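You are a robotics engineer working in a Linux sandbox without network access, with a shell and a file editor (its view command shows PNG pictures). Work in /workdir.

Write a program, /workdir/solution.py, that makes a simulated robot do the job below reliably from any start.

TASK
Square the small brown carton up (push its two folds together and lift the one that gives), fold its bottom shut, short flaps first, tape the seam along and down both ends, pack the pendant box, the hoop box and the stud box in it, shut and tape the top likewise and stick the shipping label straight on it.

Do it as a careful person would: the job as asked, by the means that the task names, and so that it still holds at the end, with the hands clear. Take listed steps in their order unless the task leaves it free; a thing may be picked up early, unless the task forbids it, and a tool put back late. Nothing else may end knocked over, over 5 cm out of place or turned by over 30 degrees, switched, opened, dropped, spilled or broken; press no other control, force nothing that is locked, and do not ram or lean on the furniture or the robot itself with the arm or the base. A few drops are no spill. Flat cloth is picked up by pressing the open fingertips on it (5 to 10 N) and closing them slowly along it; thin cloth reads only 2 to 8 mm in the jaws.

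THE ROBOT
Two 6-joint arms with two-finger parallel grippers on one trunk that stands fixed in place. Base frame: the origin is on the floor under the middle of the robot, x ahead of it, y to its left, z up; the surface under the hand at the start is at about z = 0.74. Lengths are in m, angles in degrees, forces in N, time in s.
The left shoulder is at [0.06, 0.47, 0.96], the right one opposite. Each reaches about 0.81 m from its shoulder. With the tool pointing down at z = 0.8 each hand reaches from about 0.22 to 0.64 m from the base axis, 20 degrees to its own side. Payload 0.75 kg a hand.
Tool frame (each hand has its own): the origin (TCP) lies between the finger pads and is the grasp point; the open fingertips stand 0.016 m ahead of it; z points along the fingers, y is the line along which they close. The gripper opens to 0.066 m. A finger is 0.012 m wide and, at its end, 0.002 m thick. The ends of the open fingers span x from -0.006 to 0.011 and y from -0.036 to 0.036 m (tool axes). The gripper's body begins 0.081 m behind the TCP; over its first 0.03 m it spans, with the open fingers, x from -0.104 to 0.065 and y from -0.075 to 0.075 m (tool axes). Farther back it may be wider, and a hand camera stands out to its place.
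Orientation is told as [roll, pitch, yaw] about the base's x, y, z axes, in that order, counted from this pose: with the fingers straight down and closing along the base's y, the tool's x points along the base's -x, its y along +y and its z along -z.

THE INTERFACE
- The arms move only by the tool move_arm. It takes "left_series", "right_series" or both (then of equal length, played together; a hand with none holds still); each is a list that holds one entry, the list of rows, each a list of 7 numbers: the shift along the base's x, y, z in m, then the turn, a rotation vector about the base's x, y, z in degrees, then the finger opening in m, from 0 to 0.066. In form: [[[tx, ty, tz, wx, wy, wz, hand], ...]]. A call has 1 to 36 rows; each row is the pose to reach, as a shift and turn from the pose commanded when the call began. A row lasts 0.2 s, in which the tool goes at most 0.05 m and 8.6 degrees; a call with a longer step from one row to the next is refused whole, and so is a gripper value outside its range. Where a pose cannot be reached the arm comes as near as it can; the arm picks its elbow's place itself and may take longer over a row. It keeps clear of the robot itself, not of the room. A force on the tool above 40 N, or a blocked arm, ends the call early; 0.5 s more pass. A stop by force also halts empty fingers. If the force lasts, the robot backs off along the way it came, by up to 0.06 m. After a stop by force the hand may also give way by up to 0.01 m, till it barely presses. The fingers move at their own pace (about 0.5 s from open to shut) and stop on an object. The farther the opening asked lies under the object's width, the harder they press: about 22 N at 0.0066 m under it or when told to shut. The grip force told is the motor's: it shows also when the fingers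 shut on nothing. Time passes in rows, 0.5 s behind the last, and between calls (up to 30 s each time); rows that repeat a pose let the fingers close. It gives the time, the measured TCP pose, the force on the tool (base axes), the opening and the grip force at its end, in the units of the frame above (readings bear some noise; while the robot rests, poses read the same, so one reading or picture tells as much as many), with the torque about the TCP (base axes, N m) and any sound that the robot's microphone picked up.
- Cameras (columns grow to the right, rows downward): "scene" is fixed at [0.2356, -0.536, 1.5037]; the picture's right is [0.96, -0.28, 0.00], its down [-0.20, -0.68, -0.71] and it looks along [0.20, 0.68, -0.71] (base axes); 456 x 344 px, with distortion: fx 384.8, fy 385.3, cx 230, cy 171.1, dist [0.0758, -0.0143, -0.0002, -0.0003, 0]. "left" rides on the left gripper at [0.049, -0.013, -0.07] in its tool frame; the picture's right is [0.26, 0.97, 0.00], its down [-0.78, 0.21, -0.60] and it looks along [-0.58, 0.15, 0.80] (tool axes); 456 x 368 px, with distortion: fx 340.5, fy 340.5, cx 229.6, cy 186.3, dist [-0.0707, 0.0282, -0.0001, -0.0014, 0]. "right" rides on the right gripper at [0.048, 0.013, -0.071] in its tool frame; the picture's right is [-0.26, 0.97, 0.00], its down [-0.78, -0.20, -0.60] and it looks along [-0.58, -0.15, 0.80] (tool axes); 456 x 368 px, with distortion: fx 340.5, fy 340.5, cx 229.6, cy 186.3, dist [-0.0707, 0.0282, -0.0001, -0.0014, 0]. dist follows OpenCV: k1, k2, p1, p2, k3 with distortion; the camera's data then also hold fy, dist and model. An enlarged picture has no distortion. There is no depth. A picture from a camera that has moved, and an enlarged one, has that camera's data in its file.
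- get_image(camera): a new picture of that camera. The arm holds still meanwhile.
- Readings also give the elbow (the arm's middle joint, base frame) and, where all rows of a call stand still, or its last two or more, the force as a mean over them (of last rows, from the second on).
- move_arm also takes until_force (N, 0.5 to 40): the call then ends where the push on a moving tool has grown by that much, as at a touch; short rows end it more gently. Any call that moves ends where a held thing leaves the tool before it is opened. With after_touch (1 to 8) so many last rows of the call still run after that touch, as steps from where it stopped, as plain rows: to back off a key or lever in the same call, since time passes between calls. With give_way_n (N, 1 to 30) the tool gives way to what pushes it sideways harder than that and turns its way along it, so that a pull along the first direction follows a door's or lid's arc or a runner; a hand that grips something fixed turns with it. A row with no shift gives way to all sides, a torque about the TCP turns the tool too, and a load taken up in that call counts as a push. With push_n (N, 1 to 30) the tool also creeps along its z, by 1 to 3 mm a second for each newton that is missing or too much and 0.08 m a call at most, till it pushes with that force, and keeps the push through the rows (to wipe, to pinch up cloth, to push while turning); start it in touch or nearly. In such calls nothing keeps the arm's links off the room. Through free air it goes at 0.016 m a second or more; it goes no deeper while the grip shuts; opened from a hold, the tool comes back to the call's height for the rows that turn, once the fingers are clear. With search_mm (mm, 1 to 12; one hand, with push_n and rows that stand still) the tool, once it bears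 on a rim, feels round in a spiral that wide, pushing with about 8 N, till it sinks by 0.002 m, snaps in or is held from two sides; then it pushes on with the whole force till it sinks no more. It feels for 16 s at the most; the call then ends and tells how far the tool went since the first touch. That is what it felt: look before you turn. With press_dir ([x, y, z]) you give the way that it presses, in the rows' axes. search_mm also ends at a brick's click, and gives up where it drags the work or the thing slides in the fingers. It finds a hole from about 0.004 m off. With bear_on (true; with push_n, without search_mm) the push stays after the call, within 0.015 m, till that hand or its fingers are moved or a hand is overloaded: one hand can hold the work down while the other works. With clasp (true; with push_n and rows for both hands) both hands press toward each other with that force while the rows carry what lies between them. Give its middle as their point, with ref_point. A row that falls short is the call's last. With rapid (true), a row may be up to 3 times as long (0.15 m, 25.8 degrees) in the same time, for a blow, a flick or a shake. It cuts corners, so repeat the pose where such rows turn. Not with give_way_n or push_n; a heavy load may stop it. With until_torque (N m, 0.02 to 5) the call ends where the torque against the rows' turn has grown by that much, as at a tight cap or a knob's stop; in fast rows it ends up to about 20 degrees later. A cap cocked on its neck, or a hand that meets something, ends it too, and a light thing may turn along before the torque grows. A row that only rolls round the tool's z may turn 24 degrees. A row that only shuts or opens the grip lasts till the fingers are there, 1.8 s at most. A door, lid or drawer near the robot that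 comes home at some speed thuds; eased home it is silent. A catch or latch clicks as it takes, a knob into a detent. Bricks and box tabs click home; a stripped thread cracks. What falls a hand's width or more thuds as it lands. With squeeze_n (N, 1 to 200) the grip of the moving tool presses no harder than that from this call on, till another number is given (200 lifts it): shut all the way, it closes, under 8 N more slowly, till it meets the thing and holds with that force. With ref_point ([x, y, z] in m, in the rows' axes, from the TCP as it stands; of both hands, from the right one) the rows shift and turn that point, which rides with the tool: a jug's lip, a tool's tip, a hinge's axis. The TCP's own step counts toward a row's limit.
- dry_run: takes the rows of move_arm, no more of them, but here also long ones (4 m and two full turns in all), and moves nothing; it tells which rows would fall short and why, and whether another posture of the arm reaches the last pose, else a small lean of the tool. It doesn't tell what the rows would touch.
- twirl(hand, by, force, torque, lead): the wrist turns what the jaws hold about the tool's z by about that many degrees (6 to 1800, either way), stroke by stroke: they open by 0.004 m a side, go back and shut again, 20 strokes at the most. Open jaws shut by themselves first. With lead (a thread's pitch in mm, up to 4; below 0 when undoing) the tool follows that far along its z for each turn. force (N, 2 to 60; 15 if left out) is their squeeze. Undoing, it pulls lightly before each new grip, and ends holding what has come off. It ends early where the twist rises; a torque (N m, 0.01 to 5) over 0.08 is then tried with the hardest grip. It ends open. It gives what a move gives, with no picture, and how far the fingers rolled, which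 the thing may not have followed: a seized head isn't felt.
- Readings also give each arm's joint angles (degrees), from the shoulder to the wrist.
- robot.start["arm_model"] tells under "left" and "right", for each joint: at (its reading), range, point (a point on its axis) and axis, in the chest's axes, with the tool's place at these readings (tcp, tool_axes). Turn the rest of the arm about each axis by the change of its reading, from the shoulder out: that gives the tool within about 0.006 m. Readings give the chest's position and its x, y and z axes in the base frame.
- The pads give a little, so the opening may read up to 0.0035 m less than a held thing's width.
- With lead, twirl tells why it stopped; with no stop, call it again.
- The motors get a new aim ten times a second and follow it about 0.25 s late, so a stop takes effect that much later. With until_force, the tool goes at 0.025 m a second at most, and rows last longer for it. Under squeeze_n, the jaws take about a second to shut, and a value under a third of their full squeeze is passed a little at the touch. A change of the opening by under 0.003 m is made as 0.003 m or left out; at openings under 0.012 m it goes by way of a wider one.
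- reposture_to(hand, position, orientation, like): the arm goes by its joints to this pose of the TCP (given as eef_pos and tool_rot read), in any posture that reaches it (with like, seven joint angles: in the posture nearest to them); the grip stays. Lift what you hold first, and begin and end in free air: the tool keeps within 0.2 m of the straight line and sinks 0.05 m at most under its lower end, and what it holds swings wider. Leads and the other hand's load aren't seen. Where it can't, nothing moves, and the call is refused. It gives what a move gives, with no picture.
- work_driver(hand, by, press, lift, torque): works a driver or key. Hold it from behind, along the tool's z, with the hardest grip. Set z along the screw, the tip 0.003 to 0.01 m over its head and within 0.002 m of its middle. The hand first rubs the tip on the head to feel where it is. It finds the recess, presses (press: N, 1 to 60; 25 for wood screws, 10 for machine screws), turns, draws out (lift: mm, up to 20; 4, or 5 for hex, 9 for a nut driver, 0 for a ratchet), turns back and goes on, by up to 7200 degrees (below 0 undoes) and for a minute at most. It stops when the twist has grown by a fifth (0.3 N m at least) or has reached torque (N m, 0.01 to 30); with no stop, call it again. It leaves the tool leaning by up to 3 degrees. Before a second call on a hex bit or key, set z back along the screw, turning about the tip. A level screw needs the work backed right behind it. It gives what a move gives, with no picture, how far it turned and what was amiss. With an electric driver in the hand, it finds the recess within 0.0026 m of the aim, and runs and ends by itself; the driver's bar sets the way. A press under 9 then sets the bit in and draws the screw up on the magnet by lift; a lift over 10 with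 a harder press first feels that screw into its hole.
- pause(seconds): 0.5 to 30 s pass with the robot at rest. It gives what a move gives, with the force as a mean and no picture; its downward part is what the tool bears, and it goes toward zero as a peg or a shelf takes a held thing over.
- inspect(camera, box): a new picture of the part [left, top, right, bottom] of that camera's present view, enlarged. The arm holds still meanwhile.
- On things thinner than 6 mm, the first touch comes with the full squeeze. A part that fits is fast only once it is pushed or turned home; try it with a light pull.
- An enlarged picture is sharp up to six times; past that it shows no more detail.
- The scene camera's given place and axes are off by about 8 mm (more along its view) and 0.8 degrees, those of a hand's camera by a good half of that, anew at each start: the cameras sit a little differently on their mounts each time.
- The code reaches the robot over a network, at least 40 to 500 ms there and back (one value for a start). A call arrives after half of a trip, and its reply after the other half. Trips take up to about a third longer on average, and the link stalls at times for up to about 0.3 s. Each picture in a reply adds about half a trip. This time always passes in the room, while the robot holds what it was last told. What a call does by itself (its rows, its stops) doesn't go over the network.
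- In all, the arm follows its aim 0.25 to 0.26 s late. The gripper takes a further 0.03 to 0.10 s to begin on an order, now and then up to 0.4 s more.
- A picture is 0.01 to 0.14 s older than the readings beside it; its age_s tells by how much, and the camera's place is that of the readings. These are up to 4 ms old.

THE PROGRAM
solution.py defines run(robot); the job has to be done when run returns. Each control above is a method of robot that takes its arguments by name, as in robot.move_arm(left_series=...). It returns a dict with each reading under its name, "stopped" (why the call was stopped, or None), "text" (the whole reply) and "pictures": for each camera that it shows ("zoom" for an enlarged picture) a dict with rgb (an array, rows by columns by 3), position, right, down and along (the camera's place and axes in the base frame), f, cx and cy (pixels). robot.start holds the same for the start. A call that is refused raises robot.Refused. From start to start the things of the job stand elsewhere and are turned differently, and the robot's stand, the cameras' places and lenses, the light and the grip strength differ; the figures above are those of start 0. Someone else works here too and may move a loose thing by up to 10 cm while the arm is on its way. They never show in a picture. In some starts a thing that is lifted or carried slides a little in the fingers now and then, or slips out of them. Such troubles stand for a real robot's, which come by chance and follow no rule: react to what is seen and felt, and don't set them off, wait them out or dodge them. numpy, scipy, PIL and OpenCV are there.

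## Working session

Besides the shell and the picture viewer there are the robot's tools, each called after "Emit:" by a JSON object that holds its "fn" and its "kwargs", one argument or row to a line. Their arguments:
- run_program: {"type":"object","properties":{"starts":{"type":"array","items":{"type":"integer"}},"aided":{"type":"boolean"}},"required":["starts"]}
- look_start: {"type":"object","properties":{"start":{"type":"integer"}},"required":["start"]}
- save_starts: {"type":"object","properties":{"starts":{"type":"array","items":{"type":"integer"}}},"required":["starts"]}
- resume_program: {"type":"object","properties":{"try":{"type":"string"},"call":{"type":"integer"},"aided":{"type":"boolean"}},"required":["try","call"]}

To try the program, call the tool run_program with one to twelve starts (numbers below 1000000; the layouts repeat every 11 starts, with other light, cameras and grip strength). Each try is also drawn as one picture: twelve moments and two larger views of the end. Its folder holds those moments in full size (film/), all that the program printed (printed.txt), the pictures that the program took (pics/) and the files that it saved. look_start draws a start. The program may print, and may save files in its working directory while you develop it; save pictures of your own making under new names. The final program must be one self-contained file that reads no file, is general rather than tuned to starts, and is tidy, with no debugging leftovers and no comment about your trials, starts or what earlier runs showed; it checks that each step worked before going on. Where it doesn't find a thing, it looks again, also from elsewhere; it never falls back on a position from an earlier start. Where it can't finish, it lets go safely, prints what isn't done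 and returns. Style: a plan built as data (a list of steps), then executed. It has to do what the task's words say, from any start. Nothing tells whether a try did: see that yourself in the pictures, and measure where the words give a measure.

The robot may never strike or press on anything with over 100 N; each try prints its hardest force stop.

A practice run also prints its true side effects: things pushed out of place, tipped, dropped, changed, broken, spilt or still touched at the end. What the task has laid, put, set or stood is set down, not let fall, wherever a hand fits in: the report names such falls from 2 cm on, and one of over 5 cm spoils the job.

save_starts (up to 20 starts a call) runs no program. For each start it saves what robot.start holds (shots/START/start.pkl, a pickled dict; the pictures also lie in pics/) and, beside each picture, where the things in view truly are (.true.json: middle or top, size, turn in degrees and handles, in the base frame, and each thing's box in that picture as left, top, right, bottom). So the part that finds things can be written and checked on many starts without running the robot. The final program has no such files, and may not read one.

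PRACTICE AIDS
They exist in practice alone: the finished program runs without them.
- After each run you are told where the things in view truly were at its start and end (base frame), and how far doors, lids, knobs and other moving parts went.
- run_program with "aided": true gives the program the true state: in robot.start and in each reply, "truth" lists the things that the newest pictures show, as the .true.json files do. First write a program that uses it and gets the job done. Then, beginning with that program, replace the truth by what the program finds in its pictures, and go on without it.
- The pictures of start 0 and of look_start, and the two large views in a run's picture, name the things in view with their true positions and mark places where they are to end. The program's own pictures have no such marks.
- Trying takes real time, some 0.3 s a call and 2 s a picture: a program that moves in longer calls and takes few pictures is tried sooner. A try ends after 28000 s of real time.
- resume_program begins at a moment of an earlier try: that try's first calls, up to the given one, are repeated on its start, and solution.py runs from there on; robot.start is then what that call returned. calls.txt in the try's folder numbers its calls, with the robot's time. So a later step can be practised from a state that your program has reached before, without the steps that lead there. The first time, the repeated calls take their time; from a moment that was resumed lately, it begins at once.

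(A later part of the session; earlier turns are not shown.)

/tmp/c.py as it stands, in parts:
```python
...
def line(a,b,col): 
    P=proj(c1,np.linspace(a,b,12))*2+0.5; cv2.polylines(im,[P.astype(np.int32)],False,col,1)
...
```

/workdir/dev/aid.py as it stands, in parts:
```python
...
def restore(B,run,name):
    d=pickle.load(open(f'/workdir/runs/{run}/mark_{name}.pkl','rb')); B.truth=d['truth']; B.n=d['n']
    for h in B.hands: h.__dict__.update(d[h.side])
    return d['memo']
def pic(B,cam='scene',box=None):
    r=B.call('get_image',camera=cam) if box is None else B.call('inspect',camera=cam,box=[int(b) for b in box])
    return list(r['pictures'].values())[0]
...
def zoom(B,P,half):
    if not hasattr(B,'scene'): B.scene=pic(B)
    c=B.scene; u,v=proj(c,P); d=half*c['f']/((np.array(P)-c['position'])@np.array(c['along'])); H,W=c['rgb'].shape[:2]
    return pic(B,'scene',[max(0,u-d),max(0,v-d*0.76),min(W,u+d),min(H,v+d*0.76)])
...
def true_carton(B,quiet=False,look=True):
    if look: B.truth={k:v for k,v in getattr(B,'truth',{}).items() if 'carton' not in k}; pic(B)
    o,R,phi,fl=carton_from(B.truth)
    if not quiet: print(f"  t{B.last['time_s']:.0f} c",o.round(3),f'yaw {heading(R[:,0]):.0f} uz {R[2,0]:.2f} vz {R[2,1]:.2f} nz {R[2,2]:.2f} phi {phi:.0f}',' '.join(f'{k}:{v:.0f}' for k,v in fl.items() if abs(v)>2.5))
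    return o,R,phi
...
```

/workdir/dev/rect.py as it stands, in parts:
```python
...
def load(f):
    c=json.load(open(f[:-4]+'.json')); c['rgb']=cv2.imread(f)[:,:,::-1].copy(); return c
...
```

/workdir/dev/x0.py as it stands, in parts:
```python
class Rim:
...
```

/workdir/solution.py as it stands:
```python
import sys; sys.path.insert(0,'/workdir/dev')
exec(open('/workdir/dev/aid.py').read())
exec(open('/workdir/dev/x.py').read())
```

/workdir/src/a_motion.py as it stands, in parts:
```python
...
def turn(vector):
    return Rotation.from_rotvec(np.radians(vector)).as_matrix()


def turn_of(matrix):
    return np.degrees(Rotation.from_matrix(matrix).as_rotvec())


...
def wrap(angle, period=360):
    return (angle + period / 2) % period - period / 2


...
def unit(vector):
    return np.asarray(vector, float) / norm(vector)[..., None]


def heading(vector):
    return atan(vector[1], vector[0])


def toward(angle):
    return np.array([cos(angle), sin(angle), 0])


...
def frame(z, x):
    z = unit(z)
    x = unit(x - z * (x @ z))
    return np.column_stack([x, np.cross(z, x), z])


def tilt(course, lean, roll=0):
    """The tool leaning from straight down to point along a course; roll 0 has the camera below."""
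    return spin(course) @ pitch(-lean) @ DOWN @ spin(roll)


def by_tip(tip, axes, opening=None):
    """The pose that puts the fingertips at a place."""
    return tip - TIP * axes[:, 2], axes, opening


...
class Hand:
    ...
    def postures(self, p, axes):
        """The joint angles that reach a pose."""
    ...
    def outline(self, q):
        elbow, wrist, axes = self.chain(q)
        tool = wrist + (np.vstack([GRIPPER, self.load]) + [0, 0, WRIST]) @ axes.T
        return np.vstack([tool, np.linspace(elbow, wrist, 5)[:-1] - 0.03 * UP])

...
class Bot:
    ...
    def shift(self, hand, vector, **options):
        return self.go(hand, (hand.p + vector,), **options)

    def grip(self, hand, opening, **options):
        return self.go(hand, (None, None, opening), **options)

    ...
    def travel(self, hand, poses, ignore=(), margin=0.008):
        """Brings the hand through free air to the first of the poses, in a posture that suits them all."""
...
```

View /workdir/pics/m.png

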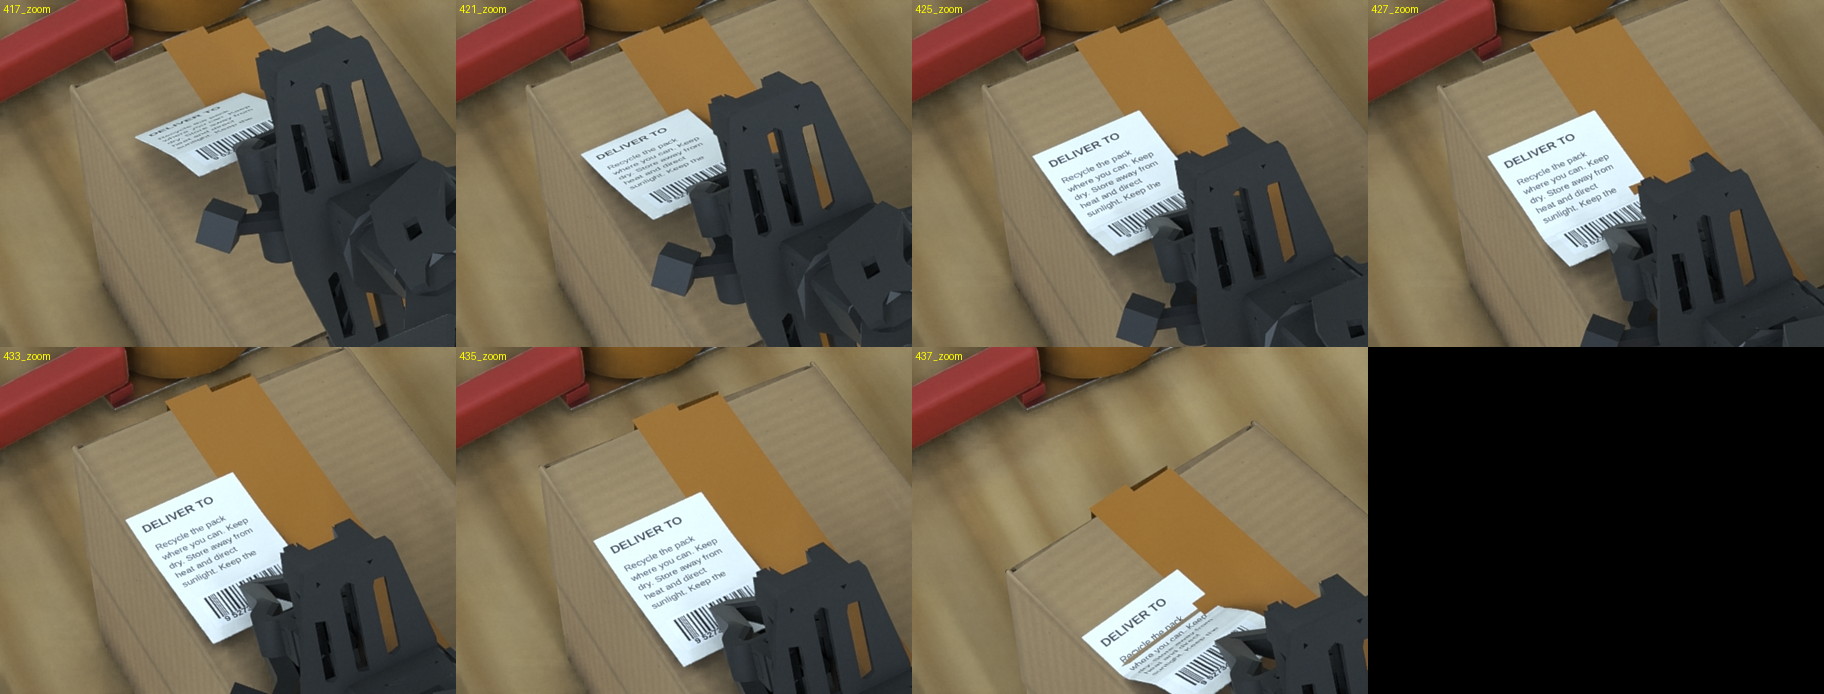

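```bash
cd /workdir; cat > dev/x.py <<'E'
exec(open('/workdir/dev/x0.py').read())
def run(robot):
    B=Bot(robot); L,R=B.hands; restore(B,'067_start7','laid')
    K=Rim(B,0.9095)
    def label(look=0):
        zoom(B,K.c-0.038*K.n,0.11) if look else pic(B)
        t=B.truth['shipping label']; e=np.array(t['centre'])-K.c; print('   label u %.4f n %.4f'%(e@K.u,e@K.n),'yaw %.1f'%wrap(t['yaw']-heading(K.n),180),t['tilt'],t.get('foot_top_z'),R)
    def press(u,z,w=0.03): return by_tip(K.c-0.044*K.n+u*K.u+z*UP,tilt(heading(K.u),35,180),w)
    T=[press(-0.03,0.06),press(-0.03,0.015),press(-0.03,-0.015)]
    B.travel(L,T,ignore=['carton']); B.fly(L,T[1]); B.go(L,T[2],step=0.005); print(L)
    B.go(L,press(-0.03,0.01),press(0.003,0.01),step=0.01); B.go(L,press(0.003,-0.018),step=0.005); print(L); label(1)
    B.grip(R,0.012); label()
    for b in (0.008,0.008,0.014,0.02):
        B.shift(R,b*K.u,step=0.003); label(1)
    B.fly(R,(R.p+0.04*K.u+0.03*UP,)); label(1); true_carton(B)
    B.go(L,press(0.003,0.01),press(0.035,0.01),step=0.01); B.go(L,press(0.035,-0.018),step=0.005); print(L); B.go(L,press(0.035,0.02),step=0.01); B.fly(L,press(-0.1,0.1)); label(1)
    pic(B,'left')
E
python3 dev/fake.py 067_start7 laid | tail -5
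```

```text
   label u -0.0045 n -0.0448 yaw 0.7 0 [0.909, 0.92] r [0.35  0.063 0.96 ] lag [ 0 -1 13] F [1 1 1] w 0.0120
  t0 c [0.404 0.188 0.861] yaw -92 uz -0.00 vz -1.00 nz -0.00 phi 87 bB:90 fB:90 lB:90 rB:90
l [0.357 0.161 0.905] lag [-3 -3  0] F [0 0 0] w 0.0300
   label u -0.0045 n -0.0448 yaw 0.7 0 [0.909, 0.92] r [0.35  0.063 0.96 ] lag [ 0 -1 13] F [1 1 1] w 0.0120
calls 18 rows 65 pics 12
```

Emit:
{"fn": "resume_program", "kwargs": {
  "try": "067_start7",
  "call": 370,
  "aided": true
}}

```text
start 7: the program ran to its end; ended at 468 s after 30 calls; force stops 0; side effects: none; picture: runs/068_start7/film.png
truly, at the start (base frame, m): pendant box middle [0.26, -0.044, 0.757], turned 0.0 degrees; small brown carton inside top [0.33, 0.275, 0.818], turned -90.0 degrees; hoop box middle [0.549, 0.082, 0.757], turned -180.0 degrees; stud box middle [0.413, -0.146, 0.757], turned 34.0 degrees; shipping label middle [0.563, -0.05, 0.815], turned -90.0 degrees; small brown carton right wall middle [0.37, 0.1, 0.744], turned to 2.0 degrees (shut 90.0, open 0.0); small brown carton left wall middle [0.37, 0.3, 0.748], turned to 2.0 degrees (shut 90.0, open 0.0); small brown carton back wall middle [0.37, 0.125, 0.751], turned to 178.0 degrees (shut 90.0, open 0.0); small brown carton right bottom flap middle [0.29, 0.1, 0.744], turned to -0.0 degrees (shut 90.0, open 0.0); small brown carton left top flap middle [0.45, 0.3, 0.748], turned to 0.0 degrees (shut 90.0, open 0.0); small brown carton front top flap middle [0.454, 0.275, 0.742], turned to 0.0 degrees (shut 90.0, open 0.0); small brown carton back bottom flap middle [0.286, 0.125, 0.751], turned to 0.0 degrees (shut 90.0, open 0.0); small brown carton right top flap middle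 [0.45, 0.1, 0.744], turned to -0.0 degrees (shut 90.0, open 0.0); small brown carton left bottom flap middle [0.29, 0.3, 0.748], turned to 0.0 degrees (shut 90.0, open 0.0); small brown carton back top flap middle [0.454, 0.125, 0.751], turned to 0.0 degrees (shut 90.0, open 0.0); small brown carton front bottom flap middle [0.286, 0.275, 0.742], turned to 0.0 degrees (shut 90.0, open 0.0)
truly, at the end (base frame, m): small brown carton middle [0.308, 0.202, 0.861], turned -90.0 degrees; small brown carton inside top [0.385, 0.202, 0.901], turned -90.0 degrees; hoop box middle [0.549, 0.082, 0.757], turned -180.0 degrees; shipping label middle [0.339, 0.201, 0.909], turned 1.0 degrees; small brown carton right bottom flap middle [0.387, 0.135, 0.903], turned to 89.7 degrees (shut 90.0, open 0.0); small brown carton right wall middle [0.385, 0.097, 0.861], turned to 87.5 degrees (shut 90.0, open 0.0); small brown carton front bottom flap middle [0.347, 0.202, 0.907], turned to 90.0 degrees (shut 90.0, open 0.0); small brown carton left bottom flap middle [0.384, 0.262, 0.903], turned to 89.7 degrees (shut 90.0, open 0.0); small brown carton back bottom flap middle [0.424, 0.195, 0.907], turned to 89.6 degrees (shut 90.0, open 0.0); small brown carton left wall middle [0.385, 0.3, 0.861], turned to 87.5 degrees (shut 90.0, open 0.0); small brown carton right top flap middle [0.385, 0.097, 0.782], turned to -0.0 degrees (shut 90.0, open 0.0); small brown carton back wall middle [0.462, 0.195, 0.861], turned to 92.5 degrees (shut 90.0, open 0.0); small brown carton front top flap middle [0.307, 0.202, 0.778], turned to -1.3 degrees (shut 90.0, open 0.0); small brown carton left top flap middle [0.385, 0.3, 0.782], turned to 0.0 degrees (shut 90.0, open 0.0); red tape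 gun middle [0.409, 0.497, 0.769], turned 9.0 degrees; label feeder middle [0.601, -0.05, 0.777], turned -90.0 degrees
truly, parts that move: small brown carton right wall turns from 90 (shut) to 0 (open) degrees: 2 at the start, 2 to 87.5 on the way, 87.5 at the end; small brown carton left wall turns from 90 (shut) to 0 (open) degrees: 2 at the start, 2 to 87.5 on the way, 87.5 at the end; small brown carton back wall turns from 90 (shut) to 0 (open) degrees: 178 at the start, 92.5 to 178 on the way, 92.5 at the end; small brown carton right bottom flap turns from 90 (shut) to 0 (open) degrees: -0 at the start, -0 to 89.7 on the way, 89.7 at the end; small brown carton left top flap turns from 90 (shut) to 0 (open) degrees: 0 at the start, 0 to 0 on the way, 0 at the end; small brown carton front top flap turns from 90 (shut) to 0 (open) degrees: 0 at the start, -7.2 to 0.8 on the way, -1.3 at the end; small brown carton back bottom flap turns from 90 (shut) to 0 (open) degrees: 0 at the start, 0 to 89.9 on the way, 89.6 at the end; small brown carton right top flap turns from 90 (shut) to 0 (open) degrees: -0 at the start, -0 to -0 on the way, -0 at the end
  t438 c [0.392 0.198 0.861] yaw -90 uz -0.00 vz -1.00 nz -0.00 phi 87 bB:90 fB:90 lB:90
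l [0.358 0.236 0.927] lag [10 -2 19] F [-3  8 27] w 0.0305
l [0.354 0.198 0.926] lag [ 6 -6 22] F [-6 10 30] w 0.0305
   label u 0.0008 n -0.0355 yaw -0.4 0 [0.908, 0.92] r [0.358 0.151 0.921] lag [ 5 -2  4] F [3 2 4] w 0.0000
   label u 0.0018 n -0.0345 yaw -0.4 0 [0.908, 0.917] r [0.359 0.151 0.924] lag [ 6 -2  7] F [-1 -2  6] w 0.0110
   label u 0.0018 n -0.0345 yaw -0.4 0 [0.908, 0.916] r [0.355 0.148 0.924] lag [1 2 7] F [ 7 12  0] w 0.0115
   label u 0.0018 n -0.0345 yaw -0.4 0 [0.908, 0.914] r [0.351 0.141 0.924] lag [-3  4  7] F [ 7 12  0] w 0.0115
   label u 0.0018 n -0.0335 yaw -0.4 0 [0.908, 0.914] r [0.348 0.127 0.924] lag [-5  4  6] F [ 7 11 -2] w 0.0118
   label u 0.0018 n -0.0335 yaw -0.4 0 [0.908, 0.913] r [0.347 0.107 0.923] lag [-6  4  6] F [ 6 10 -2] w 0.0118
   label u 0.0018 n -0.0335 yaw -0.4 0 [0.908, 0.913] r [0.351 0.064 0.949] lag [-2  1  2] F [ 6  8 -3] w 0.0120
  t460 c [0.404 0.192 0.861] yaw -91 uz 0.00 vz -1.00 nz 0.00 phi 88 bB:90 fB:90 ft:-7 lB:90 rB:90
l [0.355 0.167 0.926] lag [ 8 -5 21] F [-2  8 26] w 0.0302
   label u 0.0057 n -0.0396 yaw -0.4 0 [0.909, 0.909] r [0.35  0.063 0.949] lag [-3  0  2] F [ 4  4 -4] w 0.0120
```

```bash
cd /workdir; cp dev/x.py dev/x068.py
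cat > dev/t3.py <<'E'
import json,glob,numpy as np,matplotlib
E
python3 - <<'E'
import json,glob,numpy as np,cv2
im=np.full((3*520,4*480,3),255,np.uint8)
for k in range(11):
    T={}
    for f in glob.glob(f'/workdir/shots/{k}/pics/*.true.json'):
        for t in json.load(open(f))['things']: T[t['name']]=t
    ox,oy=(k%4)*480,(k//4)*520
    P=lambda x,y:(int(ox+250-y*340),int(oy+400-x*340))
    def rect(c,s,yaw,col):
        a=np.radians(yaw); u=np.array([np.cos(a),np.sin(a)]); v=np.array([-u[1],u[0]])
        cv2.polylines(im,[np.array([P(*(np.array(c[:2])+i*u*s[0]/2+j*v*s[1]/2)) for i,j in((1,1),(1,-1),(-1,-1),(-1,1))])],True,col,1)
    s=f'{k}: '
    for n,t in T.items():
        if n=='small brown carton inside':
            a=np.radians(t['yaw']); u=np.array([np.cos(a),np.sin(a)]); v=np.array([-u[1],u[0]]); c=np.array(t['top'][:2])+0.075*u+0.04*v
            rect(c,(0.35,0.24),t['yaw'],(0,100,200)); s+=f"blank {c.round(3)} {t['yaw']:.0f} | "
        elif 'size' in t and 'centre' in t and 'carton' not in n:
            rect(t['centre'],t['size'],t['yaw'],(200,0,0) if 'box' in n else (0,0,0))
            if 'box' in n or 'gun' in n or 'leaf' in n or 'instr' in n or 'sheet' in n: s+=f"{n.split()[-2][:4]} {t['centre'][:2]} {t['yaw']:.0f} | "
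    e=[.245,.2,.29,.23,.2,.18,.265,.2,.2,.225,.2][k]; cv2.line(im,P(e,.7),P(e,-.65),(0,150,0))
    for sg in (1,-1): cv2.circle(im,P(.06,.47*sg),int(.59*340),(200,200,200))
    cv2.putText(im,str(k),(ox+10,oy+140),0,0.8,(0,0,0)); print(s)
cv2.imwrite('/workdir/pics/m.png',im[100:])
print(sorted(T))
E
```

```text
0: pend [0.341, -0.163] 95 | blank [0.475 0.202] -123 | hoop [0.337, -0.034] -151 | stud [0.439, -0.15] 72 | 
1: pend [0.272, -0.022] 99 | blank [0.426 0.181] -82 | hoop [0.381, -0.129] -95 | stud [0.269, -0.157] 151 | 
2: pend [0.477, -0.169] 6 | blank [0.482 0.178] -64 | hoop [0.354, 0.016] -90 | stud [0.539, -0.058] -76 | 
3: pend [0.304, -0.074] 21 | blank [0.473 0.207] -127 | hoop [0.433, -0.074] -76 | stud [0.525, -0.069] 97 | 
4: pend [0.44, 0.081] 13 | blank [0.378 0.308] -127 | hoop [0.287, -0.03] 49 | stud [0.482, -0.109] 145 | tape [0.404, 0.604] 10 | 
5: pend [0.284, -0.09] -120 | blank [0.32 0.2 ] -90 | hoop [0.411, -0.108] -145 | stud [0.503, 0.13] 129 | 
6: pend [0.326, -0.148] -89 | blank [0.512 0.175] -84 | hoop [0.521, -0.03] 5 | stud [0.41, -0.189] -104 | 
7: pend [0.26, -0.044] 0 | blank [0.37 0.2 ] -90 | hoop [0.549, 0.082] -180 | stud [0.413, -0.146] 34 | 
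8: pend [0.268, 0.061] 78 | blank [0.386 0.278] -97 | hoop [0.376, -0.038] 11 | stud [0.581, 0.184] -147 | 
9: pend [0.392, 0.043] -158 | blank [0.386 0.27 ] -92 | hoop [0.362, -0.093] 152 | stud [0.539, -0.011] 48 | 
10: pend [0.347, 0.066] 19 | blank [0.355 0.231] 8 | hoop [0.242, -0.111] -96 | stud [0.395, -0.042] -25 | tape [0.354, 0.504] 10 | 
['black fan pendant', 'hoop box', 'label feeder', 'pendant box', 'red tape gun', 'shipping label', 'small brown carton back bottom flap', 'small brown carton back top flap', 'small brown carton back wall', 'small brown carton front bottom flap', 'small brown carton front top flap', 'small brown carton inside', 'small brown carton left bottom flap', 'small brown carton left top flap', 'small brown carton left wall', 'stud box']
```

View /workdir/pics/m.png

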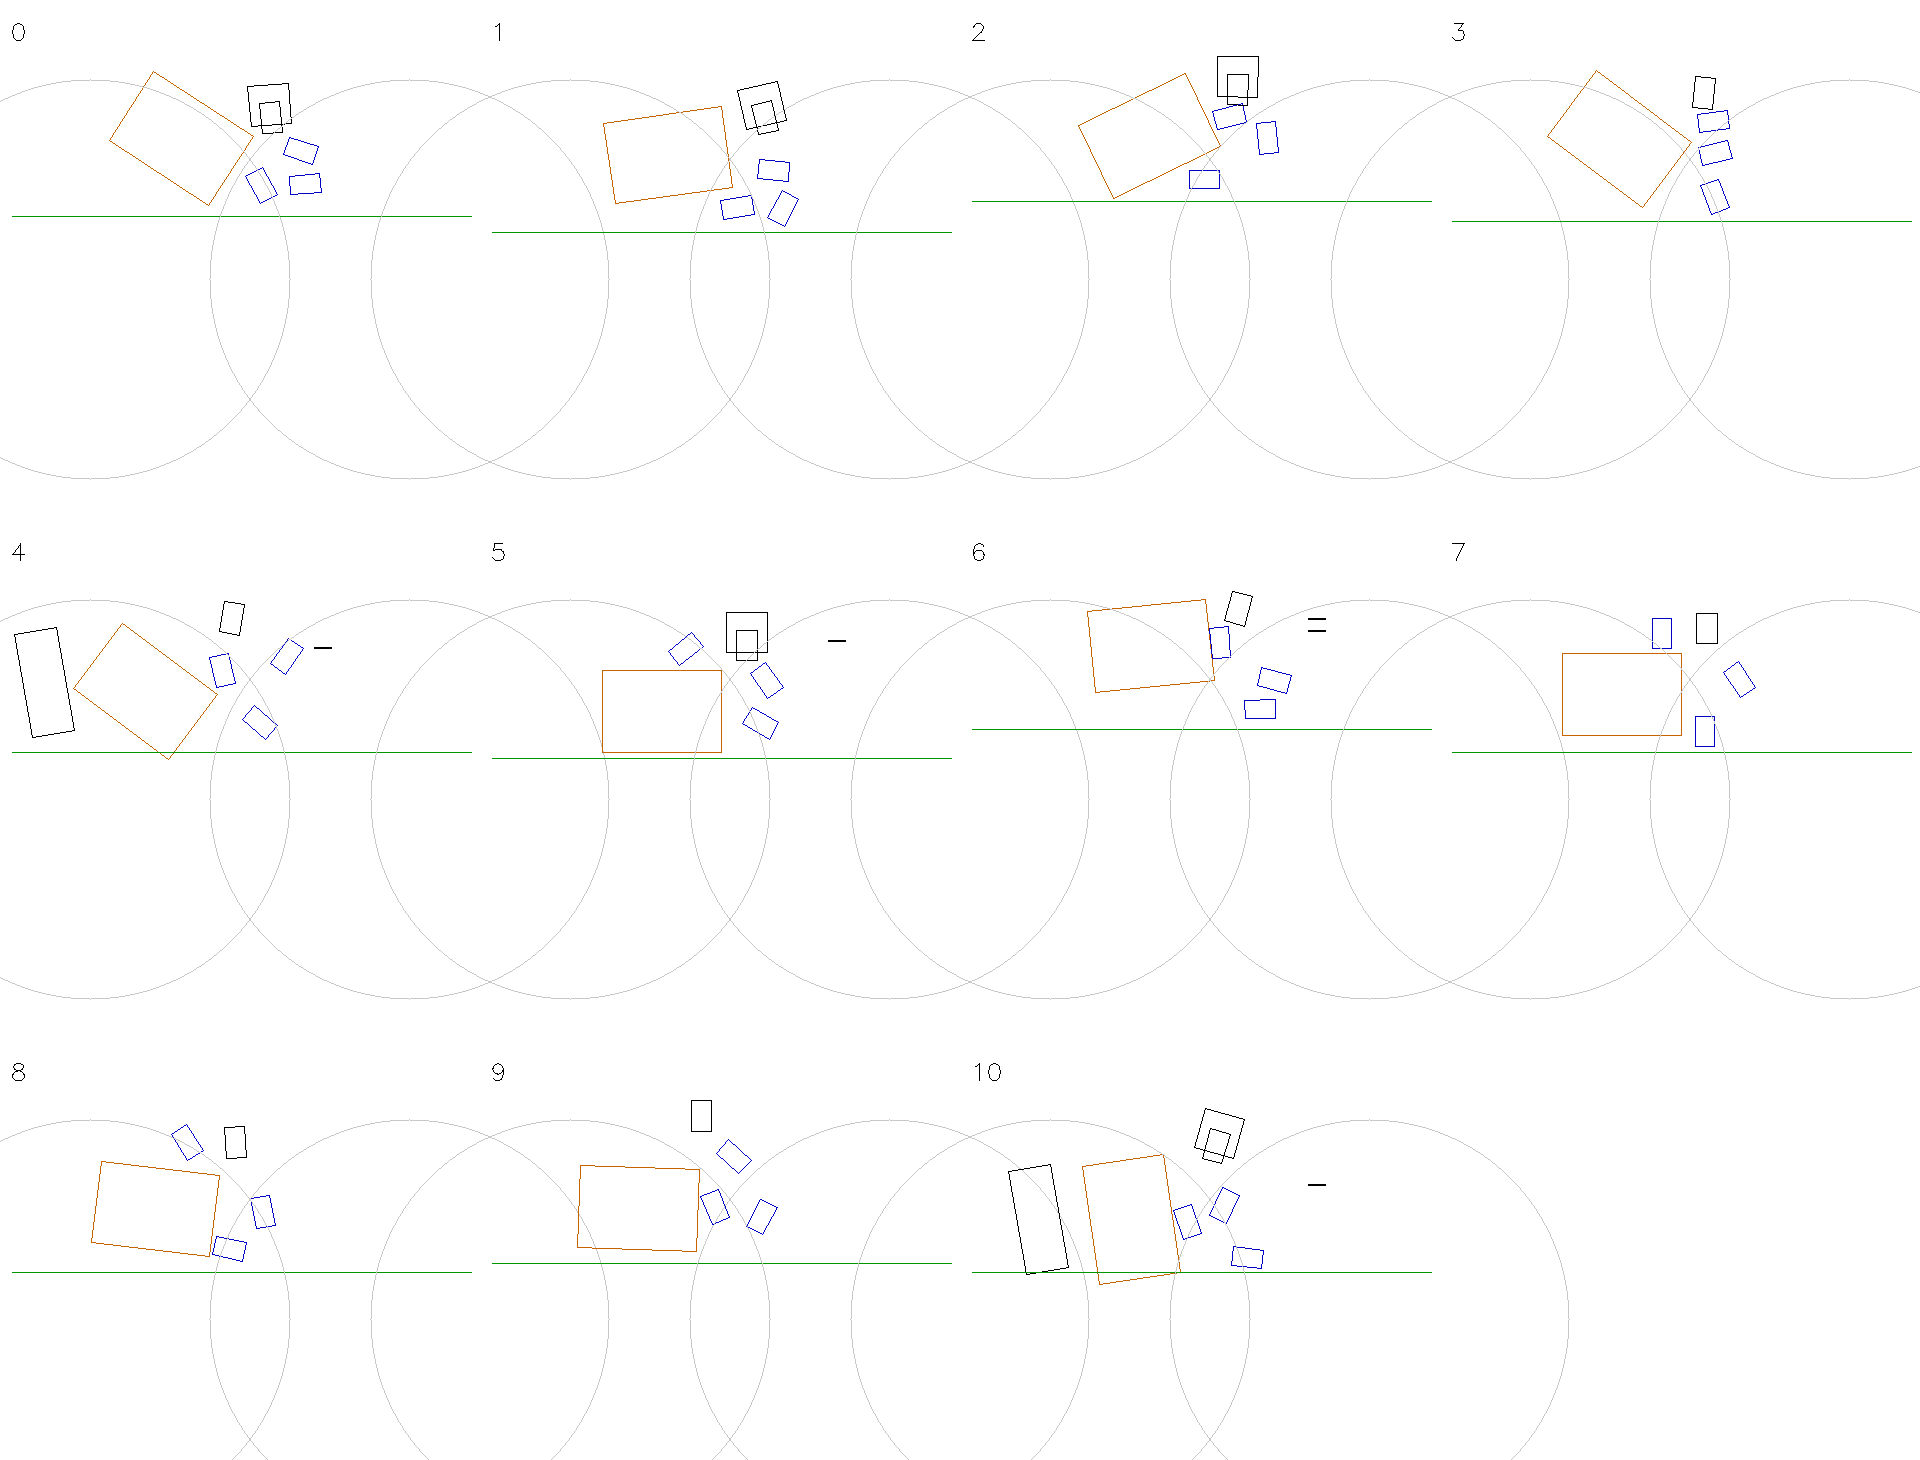

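```bash
cd /workdir; cat dev/b_old.py; ls runs/043_start7 runs/043_start7/pics | head -80 | tr '\n' ' '; cat runs/043_start7/solution.py | head -60; python3 - <<'E'
import pickle,numpy as np
D=pickle.load(open('/workdir/runs/043_start7/data.pkl','rb'))
print(len(D)); print({k:(type(v).__name__) for k,v in D[1].items()})
for d in D[1:]:
    c=d['pic']; print(d['cam'],np.round(c['position'],2),np.round(c['along'],2),c['f'],c['rgb'].shape,{k:np.round(v).astype(int).tolist() for k,v in d.items() if k in('q',)} if d['cam']!='scene' and not isinstance(d.get('q'),dict) else '')
E
```

```text
import sys; sys.path.insert(0,'/workdir/dev')
from ba import *
run=sys.argv[1]; D=pickle.load(open(f'/workdir/runs/{run}/data.pkl','rb'))[1:]; obs=pickle.load(open(f'/tmp/obs_{run}.pkl','rb'))
S=pickle.load(open(f'/workdir/shots/{run.split("start")[1]}/start.pkl','rb')); K={s:Kin(S,s) for s in ('left','right')}
O0=np.array([d['pic']['position'] for d in D]); A0=np.array([axes(d['pic']) for d in D])
def model(x):
    O,A=O0.copy(),A0.copy()
    for i,d in enumerate(D):
        if d['cam']=='scene': O[i]+=x[:3]; A[i]=rv(x[3:6])@A[i]; continue
        y=x[6:24] if d['cam']=='left' else x[24:42]; k=K[d['cam']]; q=d[d['cam']][2]
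        p,R,P,Ax=k.fk(q,True); pts=np.vstack([(P[1]+P[2])/2,(P[2]+P[4])/2,(P[4]+p)/2]); first=[1,2,5]
        tq=np.array([sum(m*Ax[j]@np.cross(c-P[j],-UP) for c,m,f in zip(pts,(8,8,8),first) if j<=f) for j in range(6)])
        p1,R1=k.fk(q+y[:6]+y[12:18]*tq); M=R1@R.T
        O[i]=p1+M@(O[i]-p)+R1@y[6:9]; A[i]=R1@rv(y[9:12])@R.T@A[i]
    return O,A
for cs in (1e-4,1.):
    s1=np.r_[[2.]*6,[0.003]*3,[0.4]*3,[cs]*6]; sig=np.r_[[0.006]*3,[0.6]*3,s1,s1]
    x,r,P,sd=solve(model,np.zeros(42),sig,obs,14); print('median',np.median(r),(r<1.5).mean()); print(x[:6],'\n',x[6:24].reshape(3,6),'\n',x[24:].reshape(3,6),'\nsd',sd[6:24].reshape(3,6))
    print([round(np.median(r[obs[0]==i]),1) for i in range(len(D)) if (obs[0]==i).any()])
pickle.dump((x,model(x)),open('/tmp/fit.pkl','wb'))
runs/043_start7: calls.txt data.pkl film film.png pics printed.txt solution.py  runs/043_start7/pics: 000_left.json 000_left.png 000_right.json 000_right.png 000_scene.json 000_scene.png 004_scene.json 004_scene.png 005_zoom.json 005_zoom.png 006_zoom.json 006_zoom.png 007_zoom.json 007_zoom.png 008_zoom.json 008_zoom.png 009_zoom.json 009_zoom.png 010_zoom.json 010_zoom.png 011_zoom.json 011_zoom.png 012_zoom.json 012_zoom.png 013_zoom.json 013_zoom.png 016_left.json 016_left.png 019_left.json 019_left.png 022_left.json 022_left.png 024_left.json 024_left.png 027_left.json 027_left.png 029_left.json 029_left.png 032_left.json 032_left.png 034_left.json 034_left.png 037_left.json 037_left.png 040_left.json 040_left.png 042_left.json 042_left.png 045_left.json 045_left.png 047_left.json 047_left.png 049_left.json 049_left.png 052_left.json 052_left.png 054_left.json 054_left.png 057_left.json 057_left.png 059_left.json 059_left.png 064_right.json 064_right.png 066_right.json 066_right.png 069_right.json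 069_right.png 071_right.json 071_right.png import sys,time; sys.path.insert(0,'/workdir/dev')
from st import *
def run(robot):
    B=Bot(robot); L,R=B.L,B.R; begin(B); park(B); D=[]; rng=np.random.default_rng(1)
    def shot(cam,box=None):
        c=B.pic(cam,box); D.append(dict(cam=cam,pic=c,truth=dict(B.truth),**{h.side:(h.pos,h.rot,h.q,h.width) for h in (L,R)}))
    shot('scene'); B.scene=D[0]['pic']
    for x in (0,152,304):
        for y in (0,115,230): shot('scene',[x,y,x+152,y+114])
    for h in (L,R):
        sg=1 if h is L else -1; n=0; home=h.qd
        while n<18:
            eye=np.array([rng.uniform(0.22,0.45),sg*rng.uniform(-0.08,0.35),rng.uniform(1.0,1.15)])
            tg=np.array([0.5,0.06,0.78])+rng.normal(size=3)*[0.04,0.05,0]
            a=rng.uniform(0,6.28); p,Q=campose(h.side,eye,tg,[np.cos(a),np.sin(a),-0.3])
            q,e=h.kin.ik(p,Q,h.qd+rng.normal(size=6)*[0,0,0,60,20,40],80)
            if e>1e-3 or q[4]<15 or abs(q[3])>140 or abs(q[5])>160 or q[4]>115 or q[2]<25: continue
            P=np.array([h.kin.fk(h.qd+(q-h.qd)*k/12)[0] for k in range(13)])
            if P[:,2].min()<0.92 or P[:,0].max()>0.52 or P[:,0].min()<0.2 or (P[:,1]*sg).min()<-0.15 or abs(P[:,1]).max()>0.5: continue
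            B.joints(h,[q],free=True); shot(h.side); n+=1
        B.joints(h,[home],free=True)
    pickle.dump(D,open('data.pkl','wb'))
46
{'cam': 'str', 'pic': 'dict', 'truth': 'dict', 'left': 'tuple', 'right': 'tuple'}
scene [ 0.1  -0.36  1.65] [ 0.27  0.53 -0.8 ] 1310.2 (347, 456, 3) 
scene [ 0.1  -0.36  1.65] [ 0.27  0.53 -0.8 ] 1302.1 (347, 456, 3) 
scene [ 0.1  -0.36  1.65] [ 0.27  0.53 -0.8 ] 1310.2 (347, 456, 3) 
scene [ 0.1  -0.36  1.65] [ 0.27  0.53 -0.8 ] 1282.7 (347, 456, 3) 
scene [ 0.1  -0.36  1.65] [ 0.27  0.53 -0.8 ] 1280.7 (347, 456, 3) 
scene [ 0.1  -0.36  1.65] [ 0.27  0.53 -0.8 ] 1282.7 (347, 456, 3) 
scene [ 0.1  -0.36  1.65] [ 0.27  0.53 -0.8 ] 1307.4 (347, 456, 3) 
scene [ 0.1  -0.36  1.65] [ 0.27  0.53 -0.8 ] 1302.1 (347, 456, 3) 
scene [ 0.1  -0.36  1.65] [ 0.27  0.53 -0.8 ] 1307.4 (347, 456, 3) 
left [0.34 0.33 1.02] [ 0.31 -0.64 -0.71] 340.5 (368, 456, 3) {}
left [ 0.4  -0.    1.01] [ 0.2   0.4  -0.89] 340.5 (368, 456, 3) {}
left [0.27 0.2  1.12] [ 0.42 -0.3  -0.86] 340.5 (368, 456, 3) {}
left [0.43 0.2  1.03] [ 0.23 -0.63 -0.74] 340.5 (368, 456, 3) {}
left [0.3  0.15 1.03] [ 0.49 -0.03 -0.87] 340.5 (368, 456, 3) {}
left [0.35 0.34 1.12] [ 0.34 -0.61 -0.71] 340.5 (368, 456, 3) {}
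left [0.34 0.26 1.04] [ 0.43 -0.49 -0.76] 340.5 (368, 456, 3) {}
left [0.37 0.08 1.06] [ 0.43 -0.06 -0.9 ] 340.5 (368, 456, 3) {}
left [0.29 0.35 1.04] [ 0.5  -0.69 -0.52] 340.5 (368, 456, 3) {}
left [ 0.26 -0.07  1.  ] [ 0.59  0.38 -0.71] 340.5 (368, 456, 3) {}
left [0.33 0.1  1.09] [ 0.46 -0.19 -0.87] 340.5 (368, 456, 3) {}
left [0.28 0.16 1.12] [ 0.49 -0.32 -0.81] 340.5 (368, 456, 3) {}
left [0.28 0.13 1.08] [ 0.51 -0.12 -0.85] 340.5 (368, 456, 3) {}
left [0.31 0.19 1.08] [ 0.57 -0.22 -0.79] 340.5 (368, 456, 3) {}
left [0.37 0.08 1.1 ] [ 0.43 -0.23 -0.87] 340.5 (368, 456, 3) {}
left [0.32 0.1  1.11] [ 0.55 -0.09 -0.83] 340.5 (368, 456, 3) {}
left [0.43 0.29 1.03] [ 0.3  -0.6  -0.74] 340.5 (368, 456, 3) {}
left [0.39 0.09 1.04] [ 0.57 -0.08 -0.81] 340.5 (368, 456, 3) {}
right [0.22 0.01 1.04] [ 0.66  0.4  -0.63] 340.5 (368, 456, 3) {}
right [ 0.38 -0.11  1.  ] [ 0.54  0.2  -0.82] 340.5 (368, 456, 3) {}
right [ 0.29 -0.22  1.09] [ 0.51  0.51 -0.69] 340.5 (368, 456, 3) {}
right [ 0.26 -0.28  1.05] [ 0.46  0.73 -0.5 ] 340.5 (368, 456, 3) {}
right [ 0.25 -0.15  1.08] [ 0.58  0.52 -0.62] 340.5 (368, 456, 3) {}
right [ 0.34 -0.08  1.13] [ 0.44  0.34 -0.83] 340.5 (368, 456, 3) {}
right [ 0.26 -0.27  1.05] [ 0.51  0.51 -0.69] 340.5 (368, 456, 3) {}
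right [ 0.34 -0.29  1.06] [ 0.36  0.64 -0.68] 340.5 (368, 456, 3) {}
right [ 0.34 -0.11  1.09] [ 0.46  0.4  -0.79] 340.5 (368, 456, 3) {}
right [ 0.39 -0.01  1.09] [ 0.27  0.04 -0.96] 340.5 (368, 456, 3) {}
right [ 0.31 -0.23  1.12] [ 0.32  0.63 -0.71] 340.5 (368, 456, 3) {}
right [ 0.32 -0.23  1.11] [ 0.47  0.55 -0.69] 340.5 (368, 456, 3) {}
right [ 0.42 -0.14  1.01] [ 0.46  0.51 -0.73] 340.5 (368, 456, 3) {}
right [ 0.39 -0.22  1.13] [ 0.21  0.65 -0.73] 340.5 (368, 456, 3) {}
right [ 0.28 -0.24  1.13] [ 0.49  0.6  -0.64] 340.5 (368, 456, 3) {}
right [ 0.44 -0.27  1.12] [ 0.03  0.63 -0.78] 340.5 (368, 456, 3) {}
right [ 0.31 -0.3   1.05] [ 0.48  0.66 -0.57] 340.5 (368, 456, 3) {}
right [ 0.25 -0.12  1.14] [ 0.61  0.32 -0.72] 340.5 (368, 456, 3) {}
```

```bash
cd /workdir; cat > dev/design.py <<'E'
exec(open('/workdir/dev/aid.py').read())
class R_: pass
r=R_(); r.start=pickle.load(open('/workdir/shots/7/start.pkl','rb')); B=Bot(r); L,R=B.hands
c0=np.array([0.049,-0.013,-0.07]); Rc=Rotation.from_matrix(np.array([[0.26,0.97,0],[-0.78,0.21,-0.6],[-0.58,0.15,0.8]]).T).as_matrix()
rng=np.random.default_rng(3); C=[]
while len(C)<700:
    eye=np.array([rng.uniform(0.2,0.48),rng.uniform(-0.1,0.32),rng.uniform(1.0,1.14)]); tg=np.array([0.46,0.03,0.76])+rng.uniform(-1,1,3)*[0.04,0.06,0]
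    z=unit(tg-eye)
    if z[2]>-0.68: continue
    A=frame(z,toward(rng.uniform(0,360)))@Rc.T; p=eye-A@c0
    for q in L.postures(p,A):
        o=L.outline(q)
        if abs(q[4])>20 and abs(q[4])<105 and abs(q[3])<115 and abs(q[5])<150 and q[2]>30 and o[:,2].min()>0.93 and o[:,0].max()<0.53 and o[:,1].min()>-0.13: C.append(q.round())
C=np.array(C)
def cam(q,x):
    p,A=L.fk(q+x[:6]); M=turn(x[15:18]); return M@(p+A@(c0+x[6:9]))+x[12:15],M@A@turn(x[9:12])
sig=np.r_[.4,.4,.4,2.5,2.5,2.5,[.003]*3,[.5]*3,[.01]*3,[1.]*3]
def J(q):
    p,A=cam(q,np.zeros(18)); out=[]
    for k in range(18):
        p1,A1=cam(q,np.eye(18)[k]*sig[k]*.01); out.append(np.r_[(p1-p)/.0008,turn_of(A1@A.T)/.13]*100)
    return np.array(out).T
Js=np.array([J(q) for q in C]); Hs=np.einsum('nij,nik->njk',Js,Js)
W=[q for c in (-90,0,-45) for l in (0,45,85) for ro in (0,180) for q in L.postures(np.array([.38,.15,.85]),tilt(c,l,ro))]
G=[]
for q in W:
    p=L.fk(q)[0]; G.append(np.array([(turn(x[15:])@L.fk(q+x[:6])[0]+x[12:15]-p)*100 for x in np.diag(sig*.01)]).T)
G=np.vstack(G); GG=G.T@G/len(W)
cost=lambda H:np.sqrt(np.einsum('...ij,ji->...',np.linalg.inv(H),GG))*1000
for n in (8,12,10):
    S=list(range(n))
    for it in range(4):
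        for k in range(n):
            H=np.eye(18)+Hs[S].sum(0)-Hs[S[k]]; c=cost(H+Hs)
            for j,s in enumerate(S):
                if j!=k: c[abs(C-C[s]).max(1)<25]=9
            S[k]=int(np.argmin(c))
    print(n,c.min())
Q=C[S]; home=np.array([10,0,100,0,80,10.])
best=min((sum(abs(a-b).max() for a,b in zip([home,*Q[p]],[*Q[p],home])),tuple(p)) for p in (rng.permutation(10) for _ in range(60000)))
print(best[0]); print(Q[list(best[1])].astype(int).tolist())
for q in Q[list(best[1])]: p,A=cam(q,np.zeros(18)); print(p,(A@Rc)[:,2])
E
python3 dev/design.py
```

```text
8 0.8368374556273975
12 0.6840929204067732
10 0.7452475656643847
1087.0
[[82, -10, 138, -85, 57, -25], [28, 17, 82, 7, 76, -80], [25, 4, 96, 9, 57, -117], [6, 17, 97, -108, -88, -146], [6, -2, 140, 101, 69, 16], [87, 28, 80, 110, -64, 41], [86, 43, 61, 108, -93, 87], [85, -9, 139, 89, -64, 149], [51, 46, 37, 8, 86, 122], [59, 36, 58, -3, 81, 78]]
[0.232 0.228 1.061] [ 0.428 -0.595 -0.68 ]
[0.454 0.294 1.047] [-0.002 -0.708 -0.706]
[0.468 0.316 1.081] [-0.099 -0.718 -0.688]
[0.434 0.294 1.115] [ 0.048 -0.618 -0.784]
[0.337 0.311 1.069] [ 0.304 -0.648 -0.699]
[ 0.201 -0.082  1.082] [ 0.636  0.222 -0.739]
[ 0.234 -0.044  1.077] [ 0.577  0.158 -0.801]
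[0.22  0.221 1.077] [ 0.519 -0.519 -0.679]
[ 0.407 -0.041  1.048] [ 0.056  0.391 -0.919]
[ 0.299 -0.013  1.015] [ 0.569  0.291 -0.769]
```

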